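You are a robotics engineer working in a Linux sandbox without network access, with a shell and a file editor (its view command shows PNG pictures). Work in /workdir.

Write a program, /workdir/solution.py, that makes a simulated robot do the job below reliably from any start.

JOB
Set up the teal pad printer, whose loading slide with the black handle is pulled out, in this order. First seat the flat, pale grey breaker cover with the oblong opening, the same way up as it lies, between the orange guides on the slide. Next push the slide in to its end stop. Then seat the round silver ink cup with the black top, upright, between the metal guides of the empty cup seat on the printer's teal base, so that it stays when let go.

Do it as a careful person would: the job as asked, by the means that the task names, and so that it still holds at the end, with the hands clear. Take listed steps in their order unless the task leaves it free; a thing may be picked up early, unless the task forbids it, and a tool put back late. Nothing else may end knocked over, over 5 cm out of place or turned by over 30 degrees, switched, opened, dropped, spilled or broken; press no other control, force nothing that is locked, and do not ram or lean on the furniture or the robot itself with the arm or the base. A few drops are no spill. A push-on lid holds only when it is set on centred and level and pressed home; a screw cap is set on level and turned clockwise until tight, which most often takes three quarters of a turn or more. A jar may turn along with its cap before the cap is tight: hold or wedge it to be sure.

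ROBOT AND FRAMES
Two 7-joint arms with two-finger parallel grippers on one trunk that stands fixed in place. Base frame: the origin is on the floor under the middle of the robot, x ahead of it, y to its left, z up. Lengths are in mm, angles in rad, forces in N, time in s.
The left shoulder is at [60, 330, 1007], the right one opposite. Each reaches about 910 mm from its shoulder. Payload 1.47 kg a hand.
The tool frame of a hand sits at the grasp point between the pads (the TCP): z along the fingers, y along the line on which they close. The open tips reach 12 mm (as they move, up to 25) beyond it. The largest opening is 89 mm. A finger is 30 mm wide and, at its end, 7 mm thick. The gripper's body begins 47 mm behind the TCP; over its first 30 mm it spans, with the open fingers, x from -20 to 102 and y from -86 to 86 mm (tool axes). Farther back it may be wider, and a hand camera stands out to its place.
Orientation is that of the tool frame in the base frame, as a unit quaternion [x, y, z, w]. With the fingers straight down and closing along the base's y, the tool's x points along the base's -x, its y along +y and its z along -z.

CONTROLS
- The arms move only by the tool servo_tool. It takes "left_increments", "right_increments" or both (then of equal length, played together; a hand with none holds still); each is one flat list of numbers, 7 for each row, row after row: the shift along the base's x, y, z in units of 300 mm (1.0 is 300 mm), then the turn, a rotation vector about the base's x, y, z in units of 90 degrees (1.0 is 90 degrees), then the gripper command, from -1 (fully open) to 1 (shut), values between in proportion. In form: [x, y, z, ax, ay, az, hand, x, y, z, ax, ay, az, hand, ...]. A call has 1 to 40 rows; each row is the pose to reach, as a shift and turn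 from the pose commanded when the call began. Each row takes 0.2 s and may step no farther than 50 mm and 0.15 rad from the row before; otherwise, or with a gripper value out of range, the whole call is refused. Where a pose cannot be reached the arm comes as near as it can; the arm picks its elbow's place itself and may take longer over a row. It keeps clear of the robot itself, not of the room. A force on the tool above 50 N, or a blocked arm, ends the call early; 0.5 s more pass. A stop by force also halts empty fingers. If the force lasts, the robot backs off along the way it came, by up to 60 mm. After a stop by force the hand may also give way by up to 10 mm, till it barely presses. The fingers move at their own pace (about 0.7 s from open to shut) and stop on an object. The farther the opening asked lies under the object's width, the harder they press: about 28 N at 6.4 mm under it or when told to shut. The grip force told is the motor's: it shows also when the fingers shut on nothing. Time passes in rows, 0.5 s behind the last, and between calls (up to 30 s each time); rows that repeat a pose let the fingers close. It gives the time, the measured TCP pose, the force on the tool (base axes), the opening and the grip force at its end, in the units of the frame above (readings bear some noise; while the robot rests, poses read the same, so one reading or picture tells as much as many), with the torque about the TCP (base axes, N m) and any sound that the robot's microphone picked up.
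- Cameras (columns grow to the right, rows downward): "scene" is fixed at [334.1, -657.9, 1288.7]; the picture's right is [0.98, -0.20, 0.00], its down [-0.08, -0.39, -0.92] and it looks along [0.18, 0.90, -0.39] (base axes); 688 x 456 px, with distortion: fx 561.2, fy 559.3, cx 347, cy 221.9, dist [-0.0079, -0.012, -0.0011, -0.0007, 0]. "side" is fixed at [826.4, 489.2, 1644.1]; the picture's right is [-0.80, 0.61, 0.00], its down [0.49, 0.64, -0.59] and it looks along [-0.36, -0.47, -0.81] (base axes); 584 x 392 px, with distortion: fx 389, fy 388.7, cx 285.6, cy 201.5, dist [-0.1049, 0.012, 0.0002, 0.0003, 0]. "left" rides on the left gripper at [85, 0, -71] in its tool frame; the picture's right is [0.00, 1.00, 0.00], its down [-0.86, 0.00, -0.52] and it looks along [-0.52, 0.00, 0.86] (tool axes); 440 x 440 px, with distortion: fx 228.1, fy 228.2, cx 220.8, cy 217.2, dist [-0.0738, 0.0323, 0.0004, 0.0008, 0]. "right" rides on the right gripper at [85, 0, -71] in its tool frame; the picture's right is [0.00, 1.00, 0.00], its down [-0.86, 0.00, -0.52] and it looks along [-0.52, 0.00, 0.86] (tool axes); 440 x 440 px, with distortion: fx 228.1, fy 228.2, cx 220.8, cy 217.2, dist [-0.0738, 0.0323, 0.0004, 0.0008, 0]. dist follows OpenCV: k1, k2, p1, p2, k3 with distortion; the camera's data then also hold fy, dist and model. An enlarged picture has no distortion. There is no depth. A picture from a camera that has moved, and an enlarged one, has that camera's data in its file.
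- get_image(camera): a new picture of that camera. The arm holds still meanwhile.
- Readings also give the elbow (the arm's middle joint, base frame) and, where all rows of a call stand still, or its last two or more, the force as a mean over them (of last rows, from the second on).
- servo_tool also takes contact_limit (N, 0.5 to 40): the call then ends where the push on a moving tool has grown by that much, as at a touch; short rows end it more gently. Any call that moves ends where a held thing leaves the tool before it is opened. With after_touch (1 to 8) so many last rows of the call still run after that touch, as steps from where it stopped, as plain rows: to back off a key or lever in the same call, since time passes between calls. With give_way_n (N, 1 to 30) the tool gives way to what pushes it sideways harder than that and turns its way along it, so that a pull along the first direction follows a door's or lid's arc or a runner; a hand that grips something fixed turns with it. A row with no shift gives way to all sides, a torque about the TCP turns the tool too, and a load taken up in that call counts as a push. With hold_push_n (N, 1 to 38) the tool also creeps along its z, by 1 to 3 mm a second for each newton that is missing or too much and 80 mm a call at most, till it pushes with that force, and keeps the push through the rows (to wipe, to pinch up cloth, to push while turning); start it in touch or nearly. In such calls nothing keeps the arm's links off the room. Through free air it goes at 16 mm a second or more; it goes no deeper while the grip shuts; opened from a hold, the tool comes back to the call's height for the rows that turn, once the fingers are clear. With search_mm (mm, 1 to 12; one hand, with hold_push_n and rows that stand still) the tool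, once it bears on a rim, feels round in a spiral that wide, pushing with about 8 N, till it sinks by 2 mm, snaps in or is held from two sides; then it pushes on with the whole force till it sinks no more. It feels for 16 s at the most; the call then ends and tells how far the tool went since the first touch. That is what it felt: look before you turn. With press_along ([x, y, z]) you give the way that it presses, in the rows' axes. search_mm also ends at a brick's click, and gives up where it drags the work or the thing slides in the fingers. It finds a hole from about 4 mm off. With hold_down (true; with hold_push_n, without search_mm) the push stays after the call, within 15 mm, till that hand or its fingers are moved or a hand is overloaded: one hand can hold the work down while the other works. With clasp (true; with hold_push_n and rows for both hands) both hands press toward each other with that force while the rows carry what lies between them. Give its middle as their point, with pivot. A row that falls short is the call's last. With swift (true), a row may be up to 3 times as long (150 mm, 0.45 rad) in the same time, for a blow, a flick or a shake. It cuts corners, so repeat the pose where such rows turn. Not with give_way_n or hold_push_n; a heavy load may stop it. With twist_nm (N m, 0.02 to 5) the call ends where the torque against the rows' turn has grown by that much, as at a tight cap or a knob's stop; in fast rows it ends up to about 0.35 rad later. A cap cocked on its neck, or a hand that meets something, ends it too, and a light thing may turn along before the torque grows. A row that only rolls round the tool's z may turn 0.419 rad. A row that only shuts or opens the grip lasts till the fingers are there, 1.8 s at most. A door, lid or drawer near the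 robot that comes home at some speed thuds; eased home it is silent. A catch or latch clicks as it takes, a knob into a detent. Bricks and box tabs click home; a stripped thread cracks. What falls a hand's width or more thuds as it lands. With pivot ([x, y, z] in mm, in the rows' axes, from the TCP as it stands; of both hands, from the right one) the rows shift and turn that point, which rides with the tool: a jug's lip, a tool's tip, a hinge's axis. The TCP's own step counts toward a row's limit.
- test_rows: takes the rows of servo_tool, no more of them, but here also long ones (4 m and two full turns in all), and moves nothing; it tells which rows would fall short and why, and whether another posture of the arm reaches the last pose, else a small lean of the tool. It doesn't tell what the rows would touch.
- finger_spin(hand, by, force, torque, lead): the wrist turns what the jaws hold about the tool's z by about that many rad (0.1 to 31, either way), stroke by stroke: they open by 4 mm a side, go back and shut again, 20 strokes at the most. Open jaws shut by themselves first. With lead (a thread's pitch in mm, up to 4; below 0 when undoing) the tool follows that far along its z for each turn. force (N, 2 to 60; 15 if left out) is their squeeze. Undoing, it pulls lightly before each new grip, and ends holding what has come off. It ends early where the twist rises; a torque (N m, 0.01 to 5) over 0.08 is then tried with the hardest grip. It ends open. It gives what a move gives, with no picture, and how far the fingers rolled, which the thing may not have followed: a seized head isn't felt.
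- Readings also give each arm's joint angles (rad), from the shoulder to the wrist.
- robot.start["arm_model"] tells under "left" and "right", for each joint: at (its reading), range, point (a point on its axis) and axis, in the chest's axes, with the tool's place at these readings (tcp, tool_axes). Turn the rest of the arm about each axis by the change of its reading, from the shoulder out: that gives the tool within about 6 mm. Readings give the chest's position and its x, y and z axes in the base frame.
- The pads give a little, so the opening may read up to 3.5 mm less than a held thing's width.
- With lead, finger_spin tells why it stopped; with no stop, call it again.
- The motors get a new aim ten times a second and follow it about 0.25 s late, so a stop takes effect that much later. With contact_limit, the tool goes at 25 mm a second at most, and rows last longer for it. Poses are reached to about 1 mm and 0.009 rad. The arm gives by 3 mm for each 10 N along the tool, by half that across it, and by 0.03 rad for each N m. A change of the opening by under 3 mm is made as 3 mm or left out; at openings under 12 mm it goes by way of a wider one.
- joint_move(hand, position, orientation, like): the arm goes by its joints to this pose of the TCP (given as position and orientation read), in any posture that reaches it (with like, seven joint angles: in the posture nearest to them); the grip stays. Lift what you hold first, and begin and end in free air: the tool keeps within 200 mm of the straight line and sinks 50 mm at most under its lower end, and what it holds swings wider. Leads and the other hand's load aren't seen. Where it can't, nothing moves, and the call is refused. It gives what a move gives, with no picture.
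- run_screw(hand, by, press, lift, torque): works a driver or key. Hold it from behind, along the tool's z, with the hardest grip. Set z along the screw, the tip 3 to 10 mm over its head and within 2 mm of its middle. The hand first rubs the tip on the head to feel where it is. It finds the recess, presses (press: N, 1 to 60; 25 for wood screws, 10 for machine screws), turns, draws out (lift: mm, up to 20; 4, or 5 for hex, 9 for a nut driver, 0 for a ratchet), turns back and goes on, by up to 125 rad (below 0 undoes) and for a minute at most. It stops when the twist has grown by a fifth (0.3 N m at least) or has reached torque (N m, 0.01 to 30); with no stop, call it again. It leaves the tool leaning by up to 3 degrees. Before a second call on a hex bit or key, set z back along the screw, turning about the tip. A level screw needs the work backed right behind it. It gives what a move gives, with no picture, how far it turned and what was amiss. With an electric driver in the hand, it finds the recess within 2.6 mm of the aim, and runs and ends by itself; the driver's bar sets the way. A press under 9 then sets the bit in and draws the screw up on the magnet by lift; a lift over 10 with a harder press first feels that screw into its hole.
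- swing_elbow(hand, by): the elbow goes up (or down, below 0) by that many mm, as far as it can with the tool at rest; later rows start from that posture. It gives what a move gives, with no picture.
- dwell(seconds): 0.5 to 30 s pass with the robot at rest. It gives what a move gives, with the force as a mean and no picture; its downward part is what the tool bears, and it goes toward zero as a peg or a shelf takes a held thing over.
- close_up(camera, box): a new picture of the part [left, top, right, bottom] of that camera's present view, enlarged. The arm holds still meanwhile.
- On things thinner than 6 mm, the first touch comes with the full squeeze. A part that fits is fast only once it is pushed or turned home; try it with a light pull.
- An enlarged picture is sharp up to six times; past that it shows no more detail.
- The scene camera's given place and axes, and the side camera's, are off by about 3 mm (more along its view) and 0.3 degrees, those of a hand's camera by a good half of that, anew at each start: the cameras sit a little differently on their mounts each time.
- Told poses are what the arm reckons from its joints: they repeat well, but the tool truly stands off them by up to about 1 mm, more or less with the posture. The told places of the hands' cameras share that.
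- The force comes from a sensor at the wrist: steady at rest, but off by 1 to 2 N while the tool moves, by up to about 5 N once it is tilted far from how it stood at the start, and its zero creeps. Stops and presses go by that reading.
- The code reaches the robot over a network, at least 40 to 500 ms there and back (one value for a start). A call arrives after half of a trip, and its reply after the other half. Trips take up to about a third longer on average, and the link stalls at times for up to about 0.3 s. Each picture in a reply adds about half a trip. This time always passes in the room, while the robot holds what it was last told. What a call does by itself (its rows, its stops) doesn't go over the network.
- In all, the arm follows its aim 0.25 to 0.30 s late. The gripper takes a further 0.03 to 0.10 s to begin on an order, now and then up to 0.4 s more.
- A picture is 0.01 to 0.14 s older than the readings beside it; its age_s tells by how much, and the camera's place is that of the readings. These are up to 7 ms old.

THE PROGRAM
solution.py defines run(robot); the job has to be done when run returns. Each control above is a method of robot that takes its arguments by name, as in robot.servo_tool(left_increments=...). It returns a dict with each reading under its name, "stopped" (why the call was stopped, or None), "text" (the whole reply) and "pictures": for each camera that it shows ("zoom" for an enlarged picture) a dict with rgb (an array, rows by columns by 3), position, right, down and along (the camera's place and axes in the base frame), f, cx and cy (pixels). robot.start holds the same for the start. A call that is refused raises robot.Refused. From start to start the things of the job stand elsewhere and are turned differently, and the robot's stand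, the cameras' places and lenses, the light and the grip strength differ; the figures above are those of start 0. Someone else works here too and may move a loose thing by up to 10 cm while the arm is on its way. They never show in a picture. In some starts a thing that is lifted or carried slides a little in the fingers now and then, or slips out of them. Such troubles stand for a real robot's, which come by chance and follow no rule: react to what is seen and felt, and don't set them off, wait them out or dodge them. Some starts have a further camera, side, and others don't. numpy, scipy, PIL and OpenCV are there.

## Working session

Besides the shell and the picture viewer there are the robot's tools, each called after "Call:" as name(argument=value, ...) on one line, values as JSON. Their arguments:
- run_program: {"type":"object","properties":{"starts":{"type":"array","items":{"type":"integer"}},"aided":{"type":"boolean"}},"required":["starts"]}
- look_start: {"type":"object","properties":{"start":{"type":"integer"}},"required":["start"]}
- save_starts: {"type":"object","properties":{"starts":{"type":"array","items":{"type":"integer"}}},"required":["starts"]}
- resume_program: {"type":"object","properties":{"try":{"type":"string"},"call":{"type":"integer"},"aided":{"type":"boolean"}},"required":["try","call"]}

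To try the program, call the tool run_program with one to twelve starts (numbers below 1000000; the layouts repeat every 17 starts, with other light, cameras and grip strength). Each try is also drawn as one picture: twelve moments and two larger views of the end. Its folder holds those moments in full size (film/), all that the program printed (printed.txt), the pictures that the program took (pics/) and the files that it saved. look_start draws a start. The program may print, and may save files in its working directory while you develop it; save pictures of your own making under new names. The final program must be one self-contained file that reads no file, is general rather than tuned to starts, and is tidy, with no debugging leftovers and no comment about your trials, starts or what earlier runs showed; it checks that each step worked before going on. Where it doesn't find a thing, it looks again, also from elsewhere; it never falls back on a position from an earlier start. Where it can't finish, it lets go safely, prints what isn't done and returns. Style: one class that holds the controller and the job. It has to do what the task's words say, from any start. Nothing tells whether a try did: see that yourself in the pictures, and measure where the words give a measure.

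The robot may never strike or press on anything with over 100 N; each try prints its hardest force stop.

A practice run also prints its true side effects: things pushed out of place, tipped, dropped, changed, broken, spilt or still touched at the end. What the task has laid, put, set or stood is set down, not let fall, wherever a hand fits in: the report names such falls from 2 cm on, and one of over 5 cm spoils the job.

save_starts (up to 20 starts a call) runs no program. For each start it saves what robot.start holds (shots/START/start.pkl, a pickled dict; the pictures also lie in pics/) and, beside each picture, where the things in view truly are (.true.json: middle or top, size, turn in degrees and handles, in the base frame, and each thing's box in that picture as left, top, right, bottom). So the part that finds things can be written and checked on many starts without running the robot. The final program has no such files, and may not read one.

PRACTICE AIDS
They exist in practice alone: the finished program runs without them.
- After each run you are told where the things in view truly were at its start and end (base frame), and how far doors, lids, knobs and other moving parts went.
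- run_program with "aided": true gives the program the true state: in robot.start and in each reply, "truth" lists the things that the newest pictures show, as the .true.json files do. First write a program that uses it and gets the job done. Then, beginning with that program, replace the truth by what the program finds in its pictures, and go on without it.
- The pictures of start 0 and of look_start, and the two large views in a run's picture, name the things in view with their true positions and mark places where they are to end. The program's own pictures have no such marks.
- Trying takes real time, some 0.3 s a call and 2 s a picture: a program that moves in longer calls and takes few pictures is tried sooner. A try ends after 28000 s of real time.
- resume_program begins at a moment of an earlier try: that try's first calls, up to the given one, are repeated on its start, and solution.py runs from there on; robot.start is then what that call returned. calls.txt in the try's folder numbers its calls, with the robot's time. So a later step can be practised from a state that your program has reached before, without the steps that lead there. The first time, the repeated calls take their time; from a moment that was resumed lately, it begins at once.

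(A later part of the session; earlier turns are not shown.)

Call:
run_program(starts=[43,45,34,36,39,48])

```text
start 43: the program ran to its end; ended at 328 s after 122 calls; force stops 0; side effects: none; picture: runs/019_start43/film.png
truly, at the start (base frame, mm): blank breaker cover middle [587.0, -229.0, 830.0], turned 154.0 degrees; pad printer fixture top [640.0, 45.0, 876.0], turned -90.0 degrees; pad printer loading slide middle [605.0, 45.0, 872.0], slid to 130.0 (shut 0.0, open 130.0); ink cup middle [490.0, 369.0, 848.0], turned -145.0 degrees; ink cup seat top [780.0, 250.0, 870.0], turned -90.0 degrees; pad printer printing pad middle [770.0, 80.0, 1000.0], slid to -0.0 (shut 0.0, open 70.0)
truly, at the end (base frame, mm): blank breaker cover middle [771.0, 44.0, 886.0], turned 180.0 degrees; pad printer fixture top [770.0, 45.0, 876.0], turned -90.0 degrees; pad printer loading slide middle [735.0, 45.0, 872.0], slid to -0.0 (shut 0.0, open 130.0); ink cup middle [780.0, 250.0, 898.0], turned -76.0 degrees; ink cup seat top [780.0, 250.0, 870.0], turned -90.0 degrees; lens cloth middle [554.0, 548.0, 821.0], its own corners [[476.0, 611.0, 824.0], [491.0, 474.0, 821.0], [628.0, 486.0, 824.0], [613.0, 623.0, 821.0]], 100% lying open; pad printer print button middle [681.0, -184.0, 905.0], slid to -0.0 (shut 0.0, open 2.0); thirty-two amp unmarked breaker handle middle [741.0, 393.0, 893.0], turned to -18.0 degrees (shut -18.0, open 18.0)
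truly, parts that move: pad printer loading slide slides from 0 (shut) to 130 (open) mm: 130 at the start, -0 to 130 on the way, -0 at the end; pad printer printing pad slides from 0 (shut) to 70 (open) mm: -0 at the start, -0 to -0 on the way, -0 at the end; pad printer print button slides from 0 (shut) to 2 (open) mm: -0 at the start, -0 to -0 on the way, -0 at the end; pad printer power switch turns from 0 (shut) to 90 (open) degrees: 0 at the start, 0 to 0 on the way, 0 at the end; thirty-two amp unmarked breaker handle turns from -18 (shut) to 18 (open) degrees: -18 at the start, -18 to -18 on the way, -18 at the end; hundred twenty-five amp unmarked breaker handle turns from -18 (shut) to 18 (open) degrees: -18 at the start, -18 to -18 on the way, -18 at the end; laser marker mark button slides from 0 (shut) to 2 (open) mm: -0 at the start, -0 to -0 on the way, -0 at the end; sixty-three amp breaker handle turns from -18 (shut) to 18 (open) degrees: -18 at the start, -18 to -18 on the way, -18 at the end
#13 Trying to seat the breaker cover: a finger touched something on its way round the breaker cover
#26 Trying to seat the breaker cover: practice drop of breaker cover
#89 Trying to seat the ink cup: practice drop of ink cup
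#100 Trying to seat the ink cup: the ink cup is not between the fingers
#122 The printer is set up.

start 45: the program ran to its end; ended at 331 s after 138 calls; force stops 0; side effects: none; picture: runs/019_start45/film.png
truly, at the start (base frame, mm): blank breaker cover middle [580.0, -159.0, 830.0], turned -117.0 degrees; pad printer fixture top [640.0, -5.0, 876.0], turned -90.0 degrees; pad printer loading slide middle [605.0, -5.0, 872.0], slid to 130.0 (shut 0.0, open 130.0); ink cup middle [485.0, 272.0, 848.0], turned -20.0 degrees; ink cup seat top [780.0, 200.0, 870.0], turned -90.0 degrees; pad printer power switch middle [675.0, -146.0, 905.0], turned to 0.0 degrees (shut 0.0, open 90.0); pad printer print button middle [681.0, -234.0, 905.0], slid to -0.0 (shut 0.0, open 2.0)
truly, at the end (base frame, mm): blank breaker cover middle [770.0, -5.0, 886.0], turned 180.0 degrees; pad printer fixture top [770.0, -5.0, 876.0], turned -90.0 degrees; pad printer loading slide middle [735.0, -5.0, 872.0], slid to -0.0 (shut 0.0, open 130.0); ink cup middle [780.0, 200.0, 898.0], turned 157.0 degrees; ink cup seat top [780.0, 200.0, 870.0], turned -90.0 degrees; lens cloth middle [554.0, 498.0, 821.0], its own corners [[476.0, 561.0, 824.0], [491.0, 424.0, 821.0], [628.0, 436.0, 824.0], [613.0, 573.0, 821.0]], 100% lying open; pad printer print button middle [681.0, -234.0, 905.0], slid to -0.0 (shut 0.0, open 2.0); pad printer power switch middle [675.0, -146.0, 905.0], turned to 0.0 degrees (shut 0.0, open 90.0); thirty-two amp unmarked breaker handle middle [741.0, 324.0, 893.0], turned to -18.0 degrees (shut -18.0, open 18.0); hundred twenty-five amp unmarked breaker handle middle [741.0, 434.0, 893.0], turned to -18.0 degrees (shut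 -18.0, open 18.0)
truly, parts that move: pad printer loading slide slides from 0 (shut) to 130 (open) mm: 130 at the start, -0 to 130 on the way, -0 at the end; pad printer power switch turns from 0 (shut) to 90 (open) degrees: 0 at the start, 0 to 0 on the way, 0 at the end; pad printer print button slides from 0 (shut) to 2 (open) mm: -0 at the start, -0 to -0 on the way, -0 at the end; pad printer printing pad slides from 0 (shut) to 70 (open) mm: -0 at the start, -0 to -0 on the way, -0 at the end; thirty-two amp unmarked breaker handle turns from -18 (shut) to 18 (open) degrees: -18 at the start, -18 to -18 on the way, -18 at the end; hundred twenty-five amp unmarked breaker handle turns from -18 (shut) to 18 (open) degrees: -18 at the start, -18 to -18 on the way, -18 at the end; sixty-three amp breaker handle turns from -18 (shut) to 18 (open) degrees: -18 at the start, -18 to -18 on the way, -18 at the end
#39 Trying to seat the breaker cover: practice drop of breaker cover
#95 Trying to seat the ink cup: practice drop of ink cup
#138 The printer is set up.

start 34: the program ran to its end; ended at 290 s after 104 calls; force stops 0; side effects: none; picture: runs/019_start34/film.png
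truly, at the start (base frame, mm): blank breaker cover middle [588.0, -148.0, 830.0], turned 98.0 degrees; pad printer fixture top [640.0, 44.0, 876.0], turned -90.0 degrees; pad printer loading slide middle [605.0, 44.0, 872.0], slid to 130.0 (shut 0.0, open 130.0); ink cup middle [519.0, 311.0, 848.0], turned 168.0 degrees; ink cup seat top [780.0, 250.0, 870.0], turned -90.0 degrees; pad printer power switch middle [675.0, -96.0, 905.0], turned to 0.0 degrees (shut 0.0, open 90.0); pad printer print button middle [681.0, -184.0, 905.0], slid to -0.0 (shut 0.0, open 2.0); pad printer printing pad middle [770.0, 80.0, 1000.0], slid to -0.0 (shut 0.0, open 70.0)
truly, at the end (base frame, mm): blank breaker cover middle [772.0, 44.0, 886.0], turned 180.0 degrees; pad printer fixture top [770.0, 44.0, 876.0], turned -90.0 degrees; pad printer loading slide middle [735.0, 44.0, 872.0], slid to -0.0 (shut 0.0, open 130.0); ink cup middle [781.0, 249.0, 898.0], turned -177.0 degrees; ink cup seat top [780.0, 250.0, 870.0], turned -90.0 degrees; lens cloth middle [554.0, 548.0, 821.0], its own corners [[476.0, 611.0, 824.0], [491.0, 474.0, 821.0], [628.0, 486.0, 824.0], [613.0, 623.0, 821.0]], 100% lying open; pad printer print button middle [681.0, -184.0, 905.0], slid to -0.0 (shut 0.0, open 2.0)
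truly, parts that move: pad printer loading slide slides from 0 (shut) to 130 (open) mm: 130 at the start, -0 to 130 on the way, -0 at the end; pad printer power switch turns from 0 (shut) to 90 (open) degrees: 0 at the start, 0 to 0 on the way, 0 at the end; pad printer print button slides from 0 (shut) to 2 (open) mm: -0 at the start, -0 to -0 on the way, -0 at the end; pad printer printing pad slides from 0 (shut) to 70 (open) mm: -0 at the start, -0 to -0 on the way, -0 at the end; thirty-two amp unmarked breaker handle turns from -18 (shut) to 18 (open) degrees: -18 at the start, -18 to -18 on the way, -18 at the end
#24 Trying to seat the breaker cover: practice drop of breaker cover
#65 Trying to seat the ink cup: practice drop of ink cup
#71 Trying to seat the ink cup: the left arm fell short
#82 Trying to seat the ink cup: the ink cup doesn't show in the hand
#83 Trying to seat the ink cup: the ink cup doesn't show in the hand
#104 The printer is set up.

start 36: the program ran to its end; ended at 558 s after 244 calls; force stops 0; side effects: none; picture: runs/019_start36/film.png
truly, at the start (base frame, mm): blank breaker cover middle [574.0, -308.0, 830.0], turned 14.0 degrees; pad printer fixture top [640.0, -6.0, 876.0], turned -90.0 degrees; pad printer loading slide middle [605.0, -6.0, 872.0], slid to 130.0 (shut 0.0, open 130.0); ink cup middle [483.0, -82.0, 848.0], turned -92.0 degrees; ink cup seat top [780.0, 200.0, 870.0], turned -90.0 degrees; pad printer power switch middle [675.0, -146.0, 905.0], turned to 0.0 degrees (shut 0.0, open 90.0); pad printer print button middle [681.0, -234.0, 905.0], slid to -0.0 (shut 0.0, open 2.0)
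truly, at the end (base frame, mm): blank breaker cover middle [769.0, -5.0, 886.0], turned 178.0 degrees; pad printer fixture top [770.0, -6.0, 876.0], turned -90.0 degrees; pad printer loading slide middle [735.0, -6.0, 872.0], slid to -0.0 (shut 0.0, open 130.0); ink cup middle [531.0, 185.0, 848.0], turned -119.0 degrees; ink cup seat top [780.0, 200.0, 870.0], turned -90.0 degrees; lens cloth middle [554.0, 498.0, 821.0], its own corners [[476.0, 561.0, 824.0], [491.0, 424.0, 821.0], [628.0, 436.0, 824.0], [613.0, 573.0, 821.0]], 100% lying open; pad printer print button middle [681.0, -234.0, 905.0], slid to -0.0 (shut 0.0, open 2.0); pad printer power switch middle [675.0, -146.0, 905.0], turned to 0.0 degrees (shut 0.0, open 90.0); thirty-two amp unmarked breaker handle middle [741.0, 313.0, 893.0], turned to -18.0 degrees (shut -18.0, open 18.0); hundred twenty-five amp unmarked breaker handle middle [741.0, 423.0, 893.0], turned to -18.0 degrees (shut -18.0, open 18.0)
truly, parts that move: pad printer loading slide slides from 0 (shut) to 130 (open) mm: 130 at the start, -0 to 130 on the way, -0 at the end; pad printer power switch turns from 0 (shut) to 90 (open) degrees: 0 at the start, 0 to 0 on the way, 0 at the end; pad printer print button slides from 0 (shut) to 2 (open) mm: -0 at the start, -0 to -0 on the way, -0 at the end; pad printer printing pad slides from 0 (shut) to 70 (open) mm: -0 at the start, -0 to -0 on the way, -0 at the end; thirty-two amp unmarked breaker handle turns from -18 (shut) to 18 (open) degrees: -18 at the start, -18 to -18 on the way, -18 at the end; hundred twenty-five amp unmarked breaker handle turns from -18 (shut) to 18 (open) degrees: -18 at the start, -18 to -18 on the way, -18 at the end; sixty-three amp breaker handle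 turns from -18 (shut) to 18 (open) degrees: -18 at the start, -18 to -18 on the way, -18 at the end
#15 Trying to seat the breaker cover: a finger touched something on its way round the breaker cover
#37 Trying to seat the breaker cover: practice drop of breaker cover
#93 Trying to seat the breaker cover: the breaker cover slipped out of the fingers
#108 Trying to seat the breaker cover: the breaker cover slipped out of the fingers
#150 Trying to seat the ink cup: practice drop of ink cup
#162 Trying to seat the ink cup: the ink cup slipped out of the fingers
#176 Trying to seat the ink cup: the left arm fell short
#177 Trying to seat the ink cup: the left arm fell short
#193 Trying to seat the ink cup: the left arm fell short
#194 Trying to seat the ink cup: the left arm fell short
#223 Trying to seat the ink cup: the ink cup can't be lined up
#235 Trying to seat the ink cup: the ink cup can't be lined up
#244 Not done: seat the ink cup

start 39: the program ran to its end; ended at 292 s after 145 calls; force stops 0; side effects: none; picture: runs/019_start39/film.png
truly, at the start (base frame, mm): blank breaker cover middle [541.0, -315.0, 830.0], turned -177.0 degrees; pad printer fixture top [640.0, 44.0, 876.0], turned -90.0 degrees; pad printer loading slide middle [605.0, 44.0, 872.0], slid to 130.0 (shut 0.0, open 130.0); ink cup middle [508.0, 177.0, 848.0], turned -29.0 degrees; ink cup seat top [780.0, 250.0, 870.0], turned -90.0 degrees; pad printer power switch middle [675.0, -96.0, 905.0], turned to 0.0 degrees (shut 0.0, open 90.0); pad printer print button middle [681.0, -184.0, 905.0], slid to -0.0 (shut 0.0, open 2.0)
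truly, at the end (base frame, mm): blank breaker cover middle [529.0, -146.0, 830.0], turned 0.0 degrees; pad printer fixture top [663.0, 44.0, 876.0], turned -90.0 degrees; pad printer loading slide middle [628.0, 44.0, 872.0], slid to 107.0 (shut 0.0, open 130.0); ink cup middle [508.0, 177.0, 848.0], turned -29.0 degrees; ink cup seat top [780.0, 250.0, 870.0], turned -90.0 degrees; lens cloth middle [554.0, 548.0, 821.0], its own corners [[476.0, 611.0, 824.0], [491.0, 474.0, 821.0], [628.0, 486.0, 824.0], [613.0, 623.0, 821.0]], 100% lying open; pad printer print button middle [681.0, -184.0, 905.0], slid to -0.0 (shut 0.0, open 2.0)
truly, parts that move: pad printer loading slide slides from 0 (shut) to 130 (open) mm: 130 at the start, 107 to 130 on the way, 107 at the end; pad printer power switch turns from 0 (shut) to 90 (open) degrees: 0 at the start, 0 to 0 on the way, 0 at the end; pad printer print button slides from 0 (shut) to 2 (open) mm: -0 at the start, -0 to -0 on the way, -0 at the end; pad printer printing pad slides from 0 (shut) to 70 (open) mm: -0 at the start, -0 to -0 on the way, -0 at the end
#23 Trying to seat the breaker cover: practice drop of breaker cover
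#29 Trying to seat the breaker cover: a finger touched something on its way round the breaker cover
#56 Trying to seat the breaker cover: the breaker cover stopped 14 mm over its place
#63 Trying to seat the breaker cover: the breaker cover stopped 18 mm over its place
#89 Trying to seat the breaker cover: the breaker cover stopped 11 mm over its place
#96 Trying to seat the breaker cover: the breaker cover stopped 11 mm over its place
#124 Trying to seat the breaker cover: the breaker cover stopped 8 mm over its place
#131 Trying to seat the breaker cover: the breaker cover stopped 7 mm over its place
#145 Not done: seat the breaker cover; push the slide in; seat the ink cup

start 48: the program ran to its end; ended at 241 s after 96 calls; force stops 0; side effects: none; picture: runs/019_start48/film.png
truly, at the start (base frame, mm): blank breaker cover middle [583.0, -266.0, 830.0], turned -103.0 degrees; pad printer fixture top [640.0, 94.0, 876.0], turned -90.0 degrees; pad printer loading slide middle [605.0, 94.0, 872.0], slid to 130.0 (shut 0.0, open 130.0); ink cup middle [607.0, 380.0, 848.0], turned 151.0 degrees; ink cup seat top [780.0, 300.0, 870.0], turned -90.0 degrees; pad printer print button middle [681.0, -134.0, 905.0], slid to -0.0 (shut 0.0, open 2.0); pad printer power switch middle [675.0, -46.0, 905.0], turned to 0.0 degrees (shut 0.0, open 90.0)
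truly, at the end (base frame, mm): blank breaker cover middle [773.0, 95.0, 886.0], turned 0.0 degrees; pad printer fixture top [770.0, 94.0, 876.0], turned -90.0 degrees; pad printer loading slide middle [735.0, 94.0, 872.0], slid to -0.0 (shut 0.0, open 130.0); ink cup middle [781.0, 300.0, 898.0], turned 133.0 degrees; ink cup seat top [780.0, 300.0, 870.0], turned -90.0 degrees; lens cloth middle [554.0, 598.0, 821.0], its own corners [[476.0, 661.0, 824.0], [491.0, 524.0, 821.0], [628.0, 536.0, 824.0], [613.0, 673.0, 821.0]], 100% lying open; pad printer print button middle [681.0, -134.0, 905.0], slid to -0.0 (shut 0.0, open 2.0)
truly, parts that move: pad printer loading slide slides from 0 (shut) to 130 (open) mm: 130 at the start, -0 to 130 on the way, -0 at the end; pad printer print button slides from 0 (shut) to 2 (open) mm: -0 at the start, -0 to -0 on the way, -0 at the end; pad printer power switch turns from 0 (shut) to 90 (open) degrees: 0 at the start, 0 to 0 on the way, 0 at the end; pad printer printing pad slides from 0 (shut) to 70 (open) mm: -0 at the start, -0 to -0 on the way, -0 at the end; marking bench right drawer slides from 0 (shut) to 336 (open) mm: 0 at the start, 0 to 0 on the way, 0 at the end
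#22 Trying to seat the breaker cover: practice drop of breaker cover
#63 Trying to seat the ink cup: practice drop of ink cup
#74 Trying to seat the ink cup: the ink cup doesn't show in the hand
#75 Trying to seat the ink cup: the ink cup doesn't show in the hand
#96 The printer is set up.
```

```bash
cd /workdir && ls runs | tail -20 && wc -l src/*.py && cat src/d_job.py
```

```text
012_start11
012_start12
012_start13
012_start14
012_start15
012_start16
012_start7
012_start8
013_start7
014_start7
015_start8
016_start12
017_start8
018_start8
019_start34
019_start36
019_start39
019_start43
019_start45
019_start48
  147 src/a_geometry.py
  182 src/b_shapes.py
  142 src/c_vision.py
  610 src/d_job.py
   57 src/z_dev.py
   24 src/z_drop.py
   19 src/z_exp.py
   13 src/z_resume.py
 1194 total
# ---------------------------------------------------------------- the job

first, second = itemgetter(0), itemgetter(1)

TRIES = 8
HOVER = 70          # how far behind a grip the hand looks at the thing
LIFT = 12           # how high a thing is carried over the bench
RISE = 24           # how high over its nest a thing is lined up
SLACKEN = 10        # how far the fingers open to let go
REGRIP = 25         # the cost of setting a thing down on the way
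SETBACK = 10        # the added cost of a grip that has gone wrong once
TOO_AWKWARD = 250
DETOURS = ((0, 0), (-48, 0), (-125, 0), (0, 70), (0, -70), (-48, 170), (-48, -170))
SEEN, FOUND, SURE = 0.62, 0.7, 0.8      # scores: of a thing where it was, of one elsewhere, of no doubt


class PrinterSetup:
    """Drives the two arms and does the job.

    A step that goes wrong raises RuntimeError, or LookupError where a thing can't be got at.
    """

    def __init__(self, robot):
        self.robot = robot
        self.troubles = (RuntimeError, LookupError, ValueError, robot.Refused)
        self.state = dict(robot.start)
        self.opening = {hand: OPEN for hand in HANDS}
        self.printer = None
        self.loose = [COVER, CUP]
        self.nests = {}     # by a thing's name: the pose in which it is to end
        self.where = {}     # by a thing's name: the pose in which it was last seen lying
        self.leans = {}     # by a thing's name: how far it was seen to lean
        self.held = None    # the hand, the thing, its width and its pose in the tool frame
        self.choice = None  # the hand and the grip last chosen
        self.setbacks = Counter()

    # ------------------------------------------------------------ steps

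    def run(self):
        steps = [("find the printer", self.find_printer),
                 ("seat the breaker cover", self.seat_cover),
                 ("push the slide in", self.push_slide),
                 ("seat the ink cup", lambda: self.seat(CUP))]
        while steps and self.attempt(*steps[0]):
            steps.pop(0)
        if self.held:
            self.attempt("put the load down", self.let_go)
        for hand in HANDS:
            self.attempt(f"take the {hand} hand away", lambda: self.travel(hand, PARKED[hand]))
        print("Not done: " + "; ".join(name for name, _ in steps) if steps else "The printer is set up.")

    def attempt(self, name, step):
        for _ in range(TRIES):
            try:
                step()
                return True
            except self.troubles as trouble:
                print(f"Trying to {name}: {trouble}")
                self.setbacks[self.choice] += 1
        return False

    def find_printer(self):
        """Find the orange guides from afar, then measure them from close by."""
        self.printer = None
        for view in self.views_around():
            planes = [frame(625, 0, z) for z in view["position"][2] - np.geomspace(200, 700, 18) if 650 < z < 1020]
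            fits = [fit(view, COVER["nest"], guess, (20, 20, 30, 0.05, 0.05, 10), share=0.8)
                    for guess in candidates(view, GUIDES, range(-40, 41, 10), planes, (375, 700))]
            pose, score = max(fits, key=lambda item: item[1] or 0, default=(None, 0))
            if (score or 0) > SEEN:
                self.printer = self.nests[COVER["name"]] = pose
                self.survey(view)
                self.printer = self.measure_slide()
                self.nests[CUP["name"]] = self.printer @ frame(*SEAT_AT)
                return
        raise RuntimeError("the orange guides are nowhere to be seen")

    def seat_cover(self):
        """Seat the cover.  Where it can't be got at, it may lie under the slide, which then makes way."""
        try:
            self.seat(COVER)
        except LookupError:
            if not self.held:
                self.shove(ASIDE if self.is_ready(COVER) else 0)
            raise

    def seat(self, thing):
        """Bring a thing into its nest, by way of a waiting place where one grip won't do."""
        if self.held and self.held["tries"] > 1:
            self.let_go()
        for _ in range(4):
            if not self.held:
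                self.find(thing)
                if not self.is_ready(thing) and abs((inv(self.printer) @ self.where[thing["name"]])[1, 3]) > 150:
                    self.shove(0)
                    continue
                self.pick(thing)
            if self.held:
                self.put_down(self.is_ready(thing))
            if self.is_ready(thing) and self.is_seated(thing):
                return
        raise RuntimeError(f"the {thing['name']} is not in its place yet")

    def push_slide(self):
        """Push the slide by its handle till it stops; see that it went all the way, with the cover."""
        if not self.is_seated(COVER):
            self.shove(0)
            self.seat_cover()
        self.shove(STROKE)
        if self.slide_travel() < STROKE - 4:
            raise RuntimeError(f"the slide is still {STROKE - self.slide_travel():.0f} mm out")
        if not self.is_seated(COVER, within=7):
            raise RuntimeError("the cover is no longer between the guides")
        self.loose = [CUP]

    def let_go(self):
        """Set the load down at a waiting place, or failing that on what lies under it."""
        try:
            if self.held:
                self.put_down(seating=False)
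        except self.troubles:
            if self.held:
                self.lower_to_touch(self.held["hand"])
                self.release(self.held["hand"])

    # ------------------------------------------------------------ handling

    def pick(self, thing):
        """Grip a thing and lift it, or draw it clear, unless a close look shows it to be in its nest."""
        name, looked = thing["name"], False
        for _ in range(5):
            _, hand, grip, goal = self.best_grip(thing, looked)
            hover, self.choice = goal @ frame(z=-HOVER), (hand, id(grip))
            if looked and self.is_at(hand, hover, 12):
                break
            self.get_ready(hand, grip["opening"])
            self.travel(hand, hover)
            looked = self.examine(hand, thing)
            if looked and self.is_seated(thing):
                return
            self.find(thing)
        else:
            raise RuntimeError(f"the {name} is not where the hand looks for it")

        self.set_opening(hand, grip["opening"])
        self.move(hand, hover, 10)
        if not grip["width"]:
            return self.drag(hand, thing, goal)
        lying = self.where[name]
        if not self.move(hand, goal, 4, limit=4) and not self.is_at(hand, goal, 4):
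            self.back_away(hand, f"a finger touched something on its way round the {name}")
        if not self.examine(hand, thing) or distance(lying, self.where[name]) > 6:
            self.back_away(hand, f"the {name} is not between the fingers")
        pose = inv(self.tool(hand)) @ self.where[name]
        self.set_opening(hand, 0)
        width = self.state[f"{hand}_grip_width"]
        if abs(width - grip["width"]) > 5:
            self.set_opening(hand, grip["opening"])
            self.back_away(hand, f"the fingers closed to {width:.0f} mm on the {name}")
        self.held = dict(hand=hand, thing=thing, width=width, pose=pose, tries=0)
        del self.where[name]
        room_to_turn = 25 * (self.leans[name] > TIPPED)
        if not self.move(hand, frame(z=LIFT + room_to_turn) @ self.tool(hand), 4, limit=10):
            raise RuntimeError(f"the {name} caught on something")

    def drag(self, hand, thing, hooked):
        """Hook a thing and draw it over the bench to a waiting place."""
        lying, boxes = self.where[thing["name"]], self.obstacles(without=thing)

        def cost(shift):
            steps = np.array([frame(*shift * part) for part in np.linspace(0, 1, 12)])
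            return (norm(shift) / 20 + crowding(gaps(steps @ hooked, hand_balls(0), boxes)).mean()
                    + crowding(gaps(steps @ lying, thing["balls"], rising_over(lying, boxes))).mean()
                    + self.strain(hand, steps @ hooked).max())

        shift = min(((self.printer @ place - lying)[:3, 3] * (1, 1, 0) for place in WAITING_PLACES), key=cost)
        self.move(hand, frame(z=15) @ hooked, 4, limit=4)
        if self.move(hand, frame(z=-10) @ hooked, 2, limit=4) or not self.is_at(hand, hooked, 9):
            self.back_away(hand, f"the fingertips did not come down into the {thing['name']}")
        self.move(hand, frame(*shift[:2], 1) @ self.tool(hand), 4, limit=10)
        self.where[thing["name"]] = frame(*(self.tool(hand) - hooked)[:2, 3]) @ lying
        self.move(hand, frame(z=15) @ self.tool(hand), 6)
        self.move(hand, self.tool(hand) @ frame(z=-HOVER), 10)
        self.examine(hand, thing)

    def put_down(self, seating):
        """Carry the held thing over its place, line it up by sight and lower it to a touch."""
        held, looked = self.held, False
        hand, thing = held["hand"], held["thing"]
        held["tries"] += 1
        sights = deque(thing["sights"])
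        for _ in range(6):
            target, in_nest = self.best_place(seating)
            goal = target @ inv(held["pose"])
            # The hand stands back a little, so that its camera sees the nest past the load.
            back = -sights[0] * frame(yaw=facing_of(goal))[:2, 0] * in_nest
            sight = frame(*back, RISE if in_nest else LIFT) @ goal
            if looked and self.is_at(hand, sight, 10):
                break
            self.travel(hand, sight)
            view = self.look(hand)
            self.measure_load(view)
            looked = not in_nest or self.measure_nest(view, thing)
            if not looked:
                sights.rotate(-1)
        else:
            raise RuntimeError(f"the {thing['name']} can't be lined up")

        above = frame(z=RISE - 6 if in_nest else LIFT) @ goal
        self.move(hand, above, 6)
        touched = not self.move(hand, frame(z=-8) @ goal, 2.5, limit=4)
        height = self.tool(hand)[2, 3] - goal[2, 3]
        if not touched or height > (4.5 if in_nest else 9):
            self.move(hand, above, 6)
            raise RuntimeError(f"the {thing['name']} stopped {height:.0f} mm over its place")
        self.release(hand)
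        if not self.examine(hand, thing):
            self.where.pop(thing["name"], None)

    def release(self, hand):
        held, self.held = self.held, None
        self.where[held["thing"]["name"]] = self.tool(hand) @ held["pose"]
        self.set_opening(hand, held["width"] + SLACKEN)
        self.move(hand, self.tool(hand) @ frame(z=-held["thing"]["retreat"]), 6)

    def lower_to_touch(self, hand):
        if self.move(hand, frame(z=-150) @ self.tool(hand), 3, limit=4):
            raise RuntimeError("there is nothing under the hand to set its load on")

    def back_away(self, hand, reason):
        self.move(hand, self.tool(hand) @ frame(z=-HOVER), 10)
        raise RuntimeError(reason)

    def shove(self, travel):
        """Move the slide with the backs of the shut fingers till it is this far in, and measure it."""
        slide, stroke = self.nests[COVER["name"]], travel - self.slide_travel()
        way = slide[:3, 0] * (1 if travel else -1)
        overrun = 0 if travel == ASIDE else 14

        def cost(option):
            ends = np.array([option[1], frame(*way * abs(stroke)) @ option[1]])
            return (self.strain(option[0], ends)
                    + crowding(gaps(ends, hand_balls(0), placed(self.printer, PRINTER_BOXES)))).sum()

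        hand, touch = min(((hand, slide @ hand_frame(*(PUSH_AT if travel else PULL_AT), facing, 0))
                           for hand in HANDS for facing in (90, -90)), key=cost)
        self.get_ready(hand, 0)
        self.travel(hand, frame(z=35) @ frame(*-12 * way) @ touch)
        if not self.move(hand, frame(*-12 * way) @ touch, 5, limit=5):
            self.back_away(hand, "the fingers touched something on their way to the slide")
        for limit in (8, 20, 32, 40):
            arrived = self.move(hand, frame(*way * (abs(stroke) + overrun)) @ touch, 3, limit=limit)
            moved = (self.tool(hand) - touch)[:3, 3] @ way
            if arrived or "click" in str(self.state["heard"]) or not travel and moved > abs(stroke) - 5:
                break
        moved = frame(*way * np.clip(moved, 0, abs(stroke)))
        if self.is_seated(COVER):
            self.where[COVER["name"]] = moved @ self.where[COVER["name"]]
        self.nests[COVER["name"]] = moved @ slide
        self.move(hand, frame(*-12 * way) @ self.tool(hand), 6)
        self.move(hand, frame(z=45) @ self.tool(hand), 15)
        self.measure_slide()

    # ------------------------------------------------------------ seeing

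    def look(self, camera):
        view = dict(self.robot.get_image(camera=camera)["pictures"][camera])
        view["layers"] = channels(view)
        view["balls"] = np.vstack([moved_balls(self.tool(hand), hand_balls(self.state[f"{hand}_grip_width"]))
                                   for hand in HANDS])
        return view

    def views_around(self):
        """Pictures from one lookout after the other, and last from the fixed cameras."""
        for hand, pose in LOOKOUTS:
            self.get_ready(hand, OPEN)
            self.travel(hand, pose)
            yield self.look(hand)
        for camera in self.robot.start["pictures"]:
            if camera not in HANDS:
                yield self.look(camera)

    def find(self, thing):
        """See to it that the thing's place is known, looking from elsewhere as needed."""
        def views():
            yield from (self.look(hand) for hand in self.nearest_hands())
            yield from self.views_around()

        search = views()
        while thing["name"] not in self.where:
            view = next(search, None)
            if view is None:
                raise LookupError(f"the {thing['name']} is nowhere to be seen")
            self.survey(view, sought=thing)

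    def nearest_hands(self):
        return sorted(HANDS, key=lambda hand: self.tool(hand)[2, 3])

    def examine(self, hand, thing):
        """Take a close look at a thing, and at its nest if it lies there.  True if it was seen."""
        view, name = self.look(hand), thing["name"]
        if name not in self.survey(view):
            return False
        if distance(self.where[name], self.nests[name]) < 40:
            self.measure_nest(view, thing)
        return True

    def survey(self, view, sought=None):
        """Bring the loose things' places up to date.  Gives the names of those seen."""
< truncated lines 340-375 >
...    """Look at the guides from one and the same place in front of the printer."""
        self.get_ready("left", OPEN)
        self.travel("left", self.printer @ hand_frame(-70, 70, 110, 0, 40))
        view = self.look("left")
        if not self.measure_nest(view, COVER):
            raise RuntimeError("the orange guides don't show where they should")
        self.survey(view)
        return self.nests[COVER["name"]]

    def measure_nest(self, view, thing):
        pose, score = fit(view, thing["nest"], self.nests[thing["name"]], (8, 8, 5, 0.05, 0.05, 1),
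                          self.solids(), span=11, share=0.25)
        if (score or 0) > 0.5:
            self.nests[thing["name"]] = pose
        return (score or 0) > 0.5

    def measure_load(self, view):
        """Measure how the held thing sits in the fingers; it may have slid or swung."""
        held = self.held
        thing, tool = held["thing"], self.tool(held["hand"])
        slack = (10, 10, 10, 5, 5, 5) if thing is COVER else (10, 10, 10, 2, 2, 2)
        fits = []
        for x, z, swing in product((0, -12, 12), (0, 8), (0, -12, 12)):
            guess = tool @ frame(x, 0, z) @ turned("y", swing) @ held["pose"]
            pose, score = fit(view, thing["edges"], guess, slack, span=6)
            fits.append((pose, (score or 0) - abs(swing) / 100 - (abs(x) + z) / 1000))
        pose, score = max(fits, key=second)
        if score < SEEN:
            raise RuntimeError(f"the {thing['name']} doesn't show in the hand")
        held["pose"] = inv(tool) @ pose

    def is_ready(self, thing):
        """Whether a thing's nest can take it: the cover's can only with the slide pulled out."""
        return thing is CUP or self.slide_travel() < 15

    def is_seated(self, thing, within=4.5):
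        name = thing["name"]
        if name not in self.where:
            return False
        offset = inv(self.nests[name]) @ self.where[name]
        skew = min(abs(wrap(yaw_of(offset) - spin)) for spin in thing["spins"]) if thing is COVER else 0
        return np.abs(offset[:3, 3]).max() < within and skew < 4 and self.leans[name] < 3

    def slide_travel(self):
        return (inv(self.printer) @ self.nests[COVER["name"]])[0, 3]

    # ------------------------------------------------------------ planning

    def solids(self, without=None):
        """The printer and the loose things, held or lying, as boxes."""
        boxes = placed(self.printer, PRINTER_BOXES) + placed(self.nests[COVER["name"]], SLIDE_BOXES)
        for thing in (COVER, CUP):
            if thing is not without and thing["name"] in self.where:
                boxes += thing_boxes(thing, self.where[thing["name"]])
            elif thing is not without and self.held and self.held["thing"] is thing:
                boxes += thing_boxes(thing, self.tool(self.held["hand"]) @ self.held["pose"])
        return boxes

    def obstacles(self, without=None):
        return (self.solids(without) + placed(self.nests[COVER["name"]], GUIDE_BOXES)
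                + placed(self.printer, KEEP_OUT))

    def wrist_roll(self, hand, poses):
        """The camera side's heading, counted from the way that the arm reaches out."""
        reach = poses[..., :3, 3] - SHOULDERS[hand]
        heading = np.degrees(np.arctan2(reach[..., 1], reach[..., 0]))
        # Near the dead angle, the last joint's reading tells on which side the wrist is.
        bias = np.degrees(self.state[f"{hand}_joint angles"][6]) * (0.1 if hand == "left" else -0.1)
        return bias + wrap(facing_of(poses) - heading - bias), heading

    def strain(self, hand, poses):
        """How near the arm comes to its full stretch, its full fold, and the ends of its wrist's range."""
        arm = poses[..., :3, 3] - 247 * poses[..., :3, 2] - SHOULDERS[hand]
        along = (arm * poses[..., :3, 2]).sum(-1)
        stretch = np.hypot(along, np.sqrt((arm ** 2).sum(-1) - along ** 2) - 76)
        roll, _ = self.wrist_roll(hand, poses)
        tilt = np.degrees(np.arccos(np.clip(-poses[..., 2, 2], -1, 1)))
        excess = (stretch - 636) / 8, (195 - stretch) / 12, (np.abs(roll) - 155) / 12, (tilt - 76) / 4
        return 100 * np.exp(np.minimum(excess, 5)).sum(0)

    def best_spin(self, hand, thing, pose, grip, boxes, taking=False, from_here=False):
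        """The cost and the thing's pose for the easiest way to take it, or to leave it, there."""
        spun = np.array([pose @ frame(yaw=spin) for spin in thing["spins"]])
        way, opening = (HOVER, grip["opening"]) if taking else (thing["retreat"], grip["width"] + SLACKEN)
        approach = np.stack([spun @ grip["pose"] @ frame(z=-back) for back in np.linspace(0, way, 4)])
        balls = np.vstack([hand_balls(opening), hand_balls(grip["width"])])
        boxes = rising_over(pose, boxes + placed(self.printer, BENCH_BOX))
        costs = crowding(gaps(approach, balls, boxes).min(0)) + self.strain(hand, approach).max(0)
        if from_here:
            here = self.tool(hand)
            costs += [min(distance(here, hover) / 20, 8) + 3 * norm(turn_between(here, hover))
                      for hover in approach[-1]]
        return costs.min(), spun[costs.argmin()]

    def effort(self, hand, grip):
        return grip["cost"] + SETBACK * self.setbacks[hand, id(grip)] ** 2

    def places(self, thing, pose, boxes, seating):
        """The nest and the best waiting places, each with the cost of what is left to do from there."""
        nest = self.nests[thing["name"]]
        last_legs = sorted(((self.best_spin(hand, thing, nest, grip, boxes)[0] + self.effort(hand, grip), hand, grip)
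                            for hand in HANDS for grip in thing["grips"] if grip["width"]), key=first)[:6]

        def option(spot, stance):
            place = self.printer @ spot @ stance
            rest = min(cost + self.best_spin(hand, thing, place, grip, boxes, taking=True)[0]
                       for cost, hand, grip in last_legs)
            around = gaps(place, thing["balls"], rising_over(self.printer @ spot, boxes))
            detour = distance(pose, place) + distance(place, nest) - distance(pose, nest)
            return REGRIP + min(rest, 300) + crowding(around) + detour / 25, place

        options = [(0, nest)] if seating else []
        for stances in ([frame()], thing["sideways"] * int(lean(pose) > 45)):
            options += sorted((option(*pair) for pair in product(WAITING_PLACES, stances)), key=first)[:3]
        return options

    def best_grip(self, thing, looked):
        """The cost, hand, grip and tool pose that bring a lying thing most easily to its nest.

        Till the hand has looked closely, a grip that seems too tight may yet do.
        """
        pose, boxes, options = self.where[thing["name"]], self.obstacles(without=thing), []
        places = self.places(thing, pose, boxes, self.is_ready(thing))
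        on_bench = lean(pose) < TIPPED and (inv(self.printer) @ pose)[2, 3] < BENCH + 12
        for hand, grip in product(HANDS, thing["grips"]):
            cost, spun = self.best_spin(hand, thing, pose, grip, boxes, taking=True, from_here=True)
            if cost < TOO_AWKWARD * (1 if looked else 2) and (grip["width"] or on_bench):
                cost += min(rest + self.best_spin(hand, thing, place, grip, boxes)[0]
                            for rest, place in places[0 if grip["width"] else -1:])
                options.append((cost + self.effort(hand, grip), hand, grip, spun @ grip["pose"]))
        if not options:
            del self.where[thing["name"]]
            raise LookupError(f"no hand fits round the {thing['name']}")
        return min(options, key=first)

    def best_place(self, seating):
        """Where to set the held thing down, and whether that is its nest."""
        hand, thing = self.held["hand"], self.held["thing"]
        boxes, grip = self.obstacles(without=thing), dict(self.held, pose=inv(self.held["pose"]))
        options = [(rest, *self.best_spin(hand, thing, place, grip, boxes, from_here=True))
                   for rest, place in self.places(thing, self.tool(hand) @ self.held["pose"], boxes, seating)]
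        rest, _, target = min(options, key=lambda option: option[0] + option[1])
        return target, rest == 0

    def between(self, hand, a, b, pace):
        """Poses from a to b; the hand rolls the way round that its wrist allows."""
        spin = sum(self.wrist_roll(hand, b)) - sum(self.wrist_roll(hand, a))
        rest = turn_between(a, frame(yaw=-spin) @ b)
        turn = abs(np.radians(spin)) + norm(rest)
        count = int(max(distance(a, b) / pace, turn / min(0.12, pace / 150))) + 1
        part = np.linspace(0, 1, count + 1)[:, None]
        poses = np.tile(a, (count + 1, 1, 1))
        poses[:, :3, 3] += part * (b - a)[:3, 3]
        poses[:, :3, :3] = (Rotation.from_rotvec(part * (0, 0, np.radians(spin)))
                            * Rotation.from_rotvec(part * rest)).as_matrix() @ a[:3, :3]
        return poses

    def route(self, hand, goal):
        """The cheapest chain of straight legs to the goal, as (end of leg, least gap on it)."""
        start, load = self.tool(hand), self.held if self.held and self.held["hand"] == hand else None
        balls = hand_balls(self.state[f"{hand}_grip_width"])
        if load:
            balls = np.vstack([balls, moved_balls(load["pose"], load["thing"]["balls"])])
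        boxes = self.obstacles(without=load and load["thing"])
        low, high = sorted((start[2, 3], goal[2, 3]))
        nodes = [start, goal]
        for end, turned in product((start, goal), repeat=2):
            for detour, z in product(DETOURS, (low, high, high + 16, max(high + 50, low + 110))):
                node = turned.copy()
                node[:3, 3] = *(end[:2, 3] + self.printer[:2, :2] @ detour), z
                if gaps(node, balls, boxes).min() > 3:
                    nodes.append(node)
        nodes = np.array(nodes)
        spots, facings = nodes[:, :3, 3], sum(self.wrist_roll(hand, nodes))
        lengths = np.hypot(norm(spots[:, None] - spots, axis=-1), 2 * (facings[:, None] - facings))
        # A load is kept low, so that it has little way to fall.
        costs = 50 + lengths * (1 + bool(load) * ((spots[:, None, 2] + spots[:, 2]) / 2 - low) / 16)
        least = {}
        while True:
            previous, chain = dijkstra(costs, indices=0, return_predecessors=True)[1], [1]
            while chain[0] != 0:
                chain.insert(0, previous[chain[0]])
            legs = list(zip(chain, chain[1:]))
            if all(leg in least for leg in legs):
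                return [(nodes[b], least[a, b]) for a, b in legs]
            for a, b in set(legs) - set(least):
                poses = self.between(hand, nodes[a], nodes[b], 12)
                room = gaps(poses, balls, boxes)
                least[a, b] = room.min()
                costs[a, b] += (lengths[a, b] + 10) * np.mean(crowding(1.5 * room) / 1.5 + self.strain(hand, poses) / 20)

    # ------------------------------------------------------------ moving

    def tool(self, hand):
        return rigid(self.state[f"{hand}_position"], Rotation.from_quat(self.state[f"{hand}_orientation"]))

    def is_at(self, hand, pose, within):
        return distance(self.tool(hand), pose) < within and norm(turn_between(self.tool(hand), pose)) < within / 80

    def get_ready(self, hand, opening):
        """Park the other hand, unwind this arm if its shoulder has wound itself up, and set its fingers."""
        other = HANDS[hand == "left"]
        self.travel(other, PARKED[other])
        if np.abs(self.state[f"{hand}_joint angles"][0:3:2]).max() > 1.8:
            self.travel(hand, PARKED[hand])
            self.state.update(self.robot.joint_move(hand=hand, position=self.state[f"{hand}_position"],
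                                                    orientation=self.state[f"{hand}_orientation"], like=PARKED_JOINTS))
        self.set_opening(hand, opening)

    def travel(self, hand, goal):
        """Go to a pose round the obstacles: briskly in the open, feeling the way where it is tight."""
        if self.is_at(hand, goal, 3):
            return
        for end, gap in self.route(hand, goal) if self.printer is not None else [(goal, np.inf)]:
            start = self.tool(hand)
            if not (self.move(hand, end, 5, limit=7) if gap < 9 else self.move(hand, end, 20 if self.held else 40)):
                way_back = self.between(hand, self.tool(hand), start, 15)
                self.move(hand, way_back[1], 5)
                raise RuntimeError(f"the {hand} hand met something on its way")
            # An elbow that hangs out behind and aside would wind the shoulder up as the arm reaches forward.
            _, lift, twist, *_ = self.state[f"{hand}_joint angles"]
            if lift < -0.25 and 0.8 < abs(twist) < 1.8:
                self.state.update(self.robot.swing_elbow(hand=hand, by=100))

    def move(self, hand, goal, pace, limit=None):
        """Go straight to a pose, `pace` mm a row.  False if a touch stopped the hand."""
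        while True:
            poses = list(self.between(hand, self.tool(hand), goal, pace)[1:])
            part = poses[:20 if pace > 10 else 38]
            self.send(hand, part + part[-1:], **({"contact_limit": limit} if limit else {}))
            self.check_hold()
            if self.state["stopped"]:
                return False
            if not self.is_at(hand, part[-1], 12):
                raise RuntimeError(f"the {hand} arm fell short")
            if len(part) == len(poses):
                return True

    def set_opening(self, hand, opening):
        if opening != self.opening[hand]:
            self.opening[hand] = opening
            self.send(hand, [self.tool(hand)] * 3)

    def send(self, hand, poses, **options):
        start, command = self.tool(hand), 1 - 2 * self.opening[hand] / OPEN
        rows = [[*(pose - start)[:3, 3] / 300, *turn_between(start, pose) / (np.pi / 2), command] for pose in poses]
        reply = self.robot.servo_tool(**{f"{hand}_increments": np.ravel(rows).tolist()}, **options)
        self.state.update({"heard": None, **reply})

    def check_hold(self):
        """Notice a load that has left the fingers, and take the hand off it."""
        if not self.held or self.state[f"{self.held['hand']}_grip_width"] > self.held["width"] - 8:
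            return
        hand, name, self.held = self.held["hand"], self.held["thing"]["name"], None
        self.send(hand, [self.tool(hand)] * 4)
        width = self.state[f"{hand}_grip_width"]
        if width > 5:   # the fingers have caught a narrower part of it
            self.lower_to_touch(hand)
            self.set_opening(hand, min(width + SLACKEN, OPEN))
        self.move(hand, frame(z=HOVER) @ self.tool(hand), 15)
        self.set_opening(hand, OPEN)
        raise RuntimeError(f"the {name} slipped out of the fingers")


def run(robot):
    PrinterSetup(robot).run()
```

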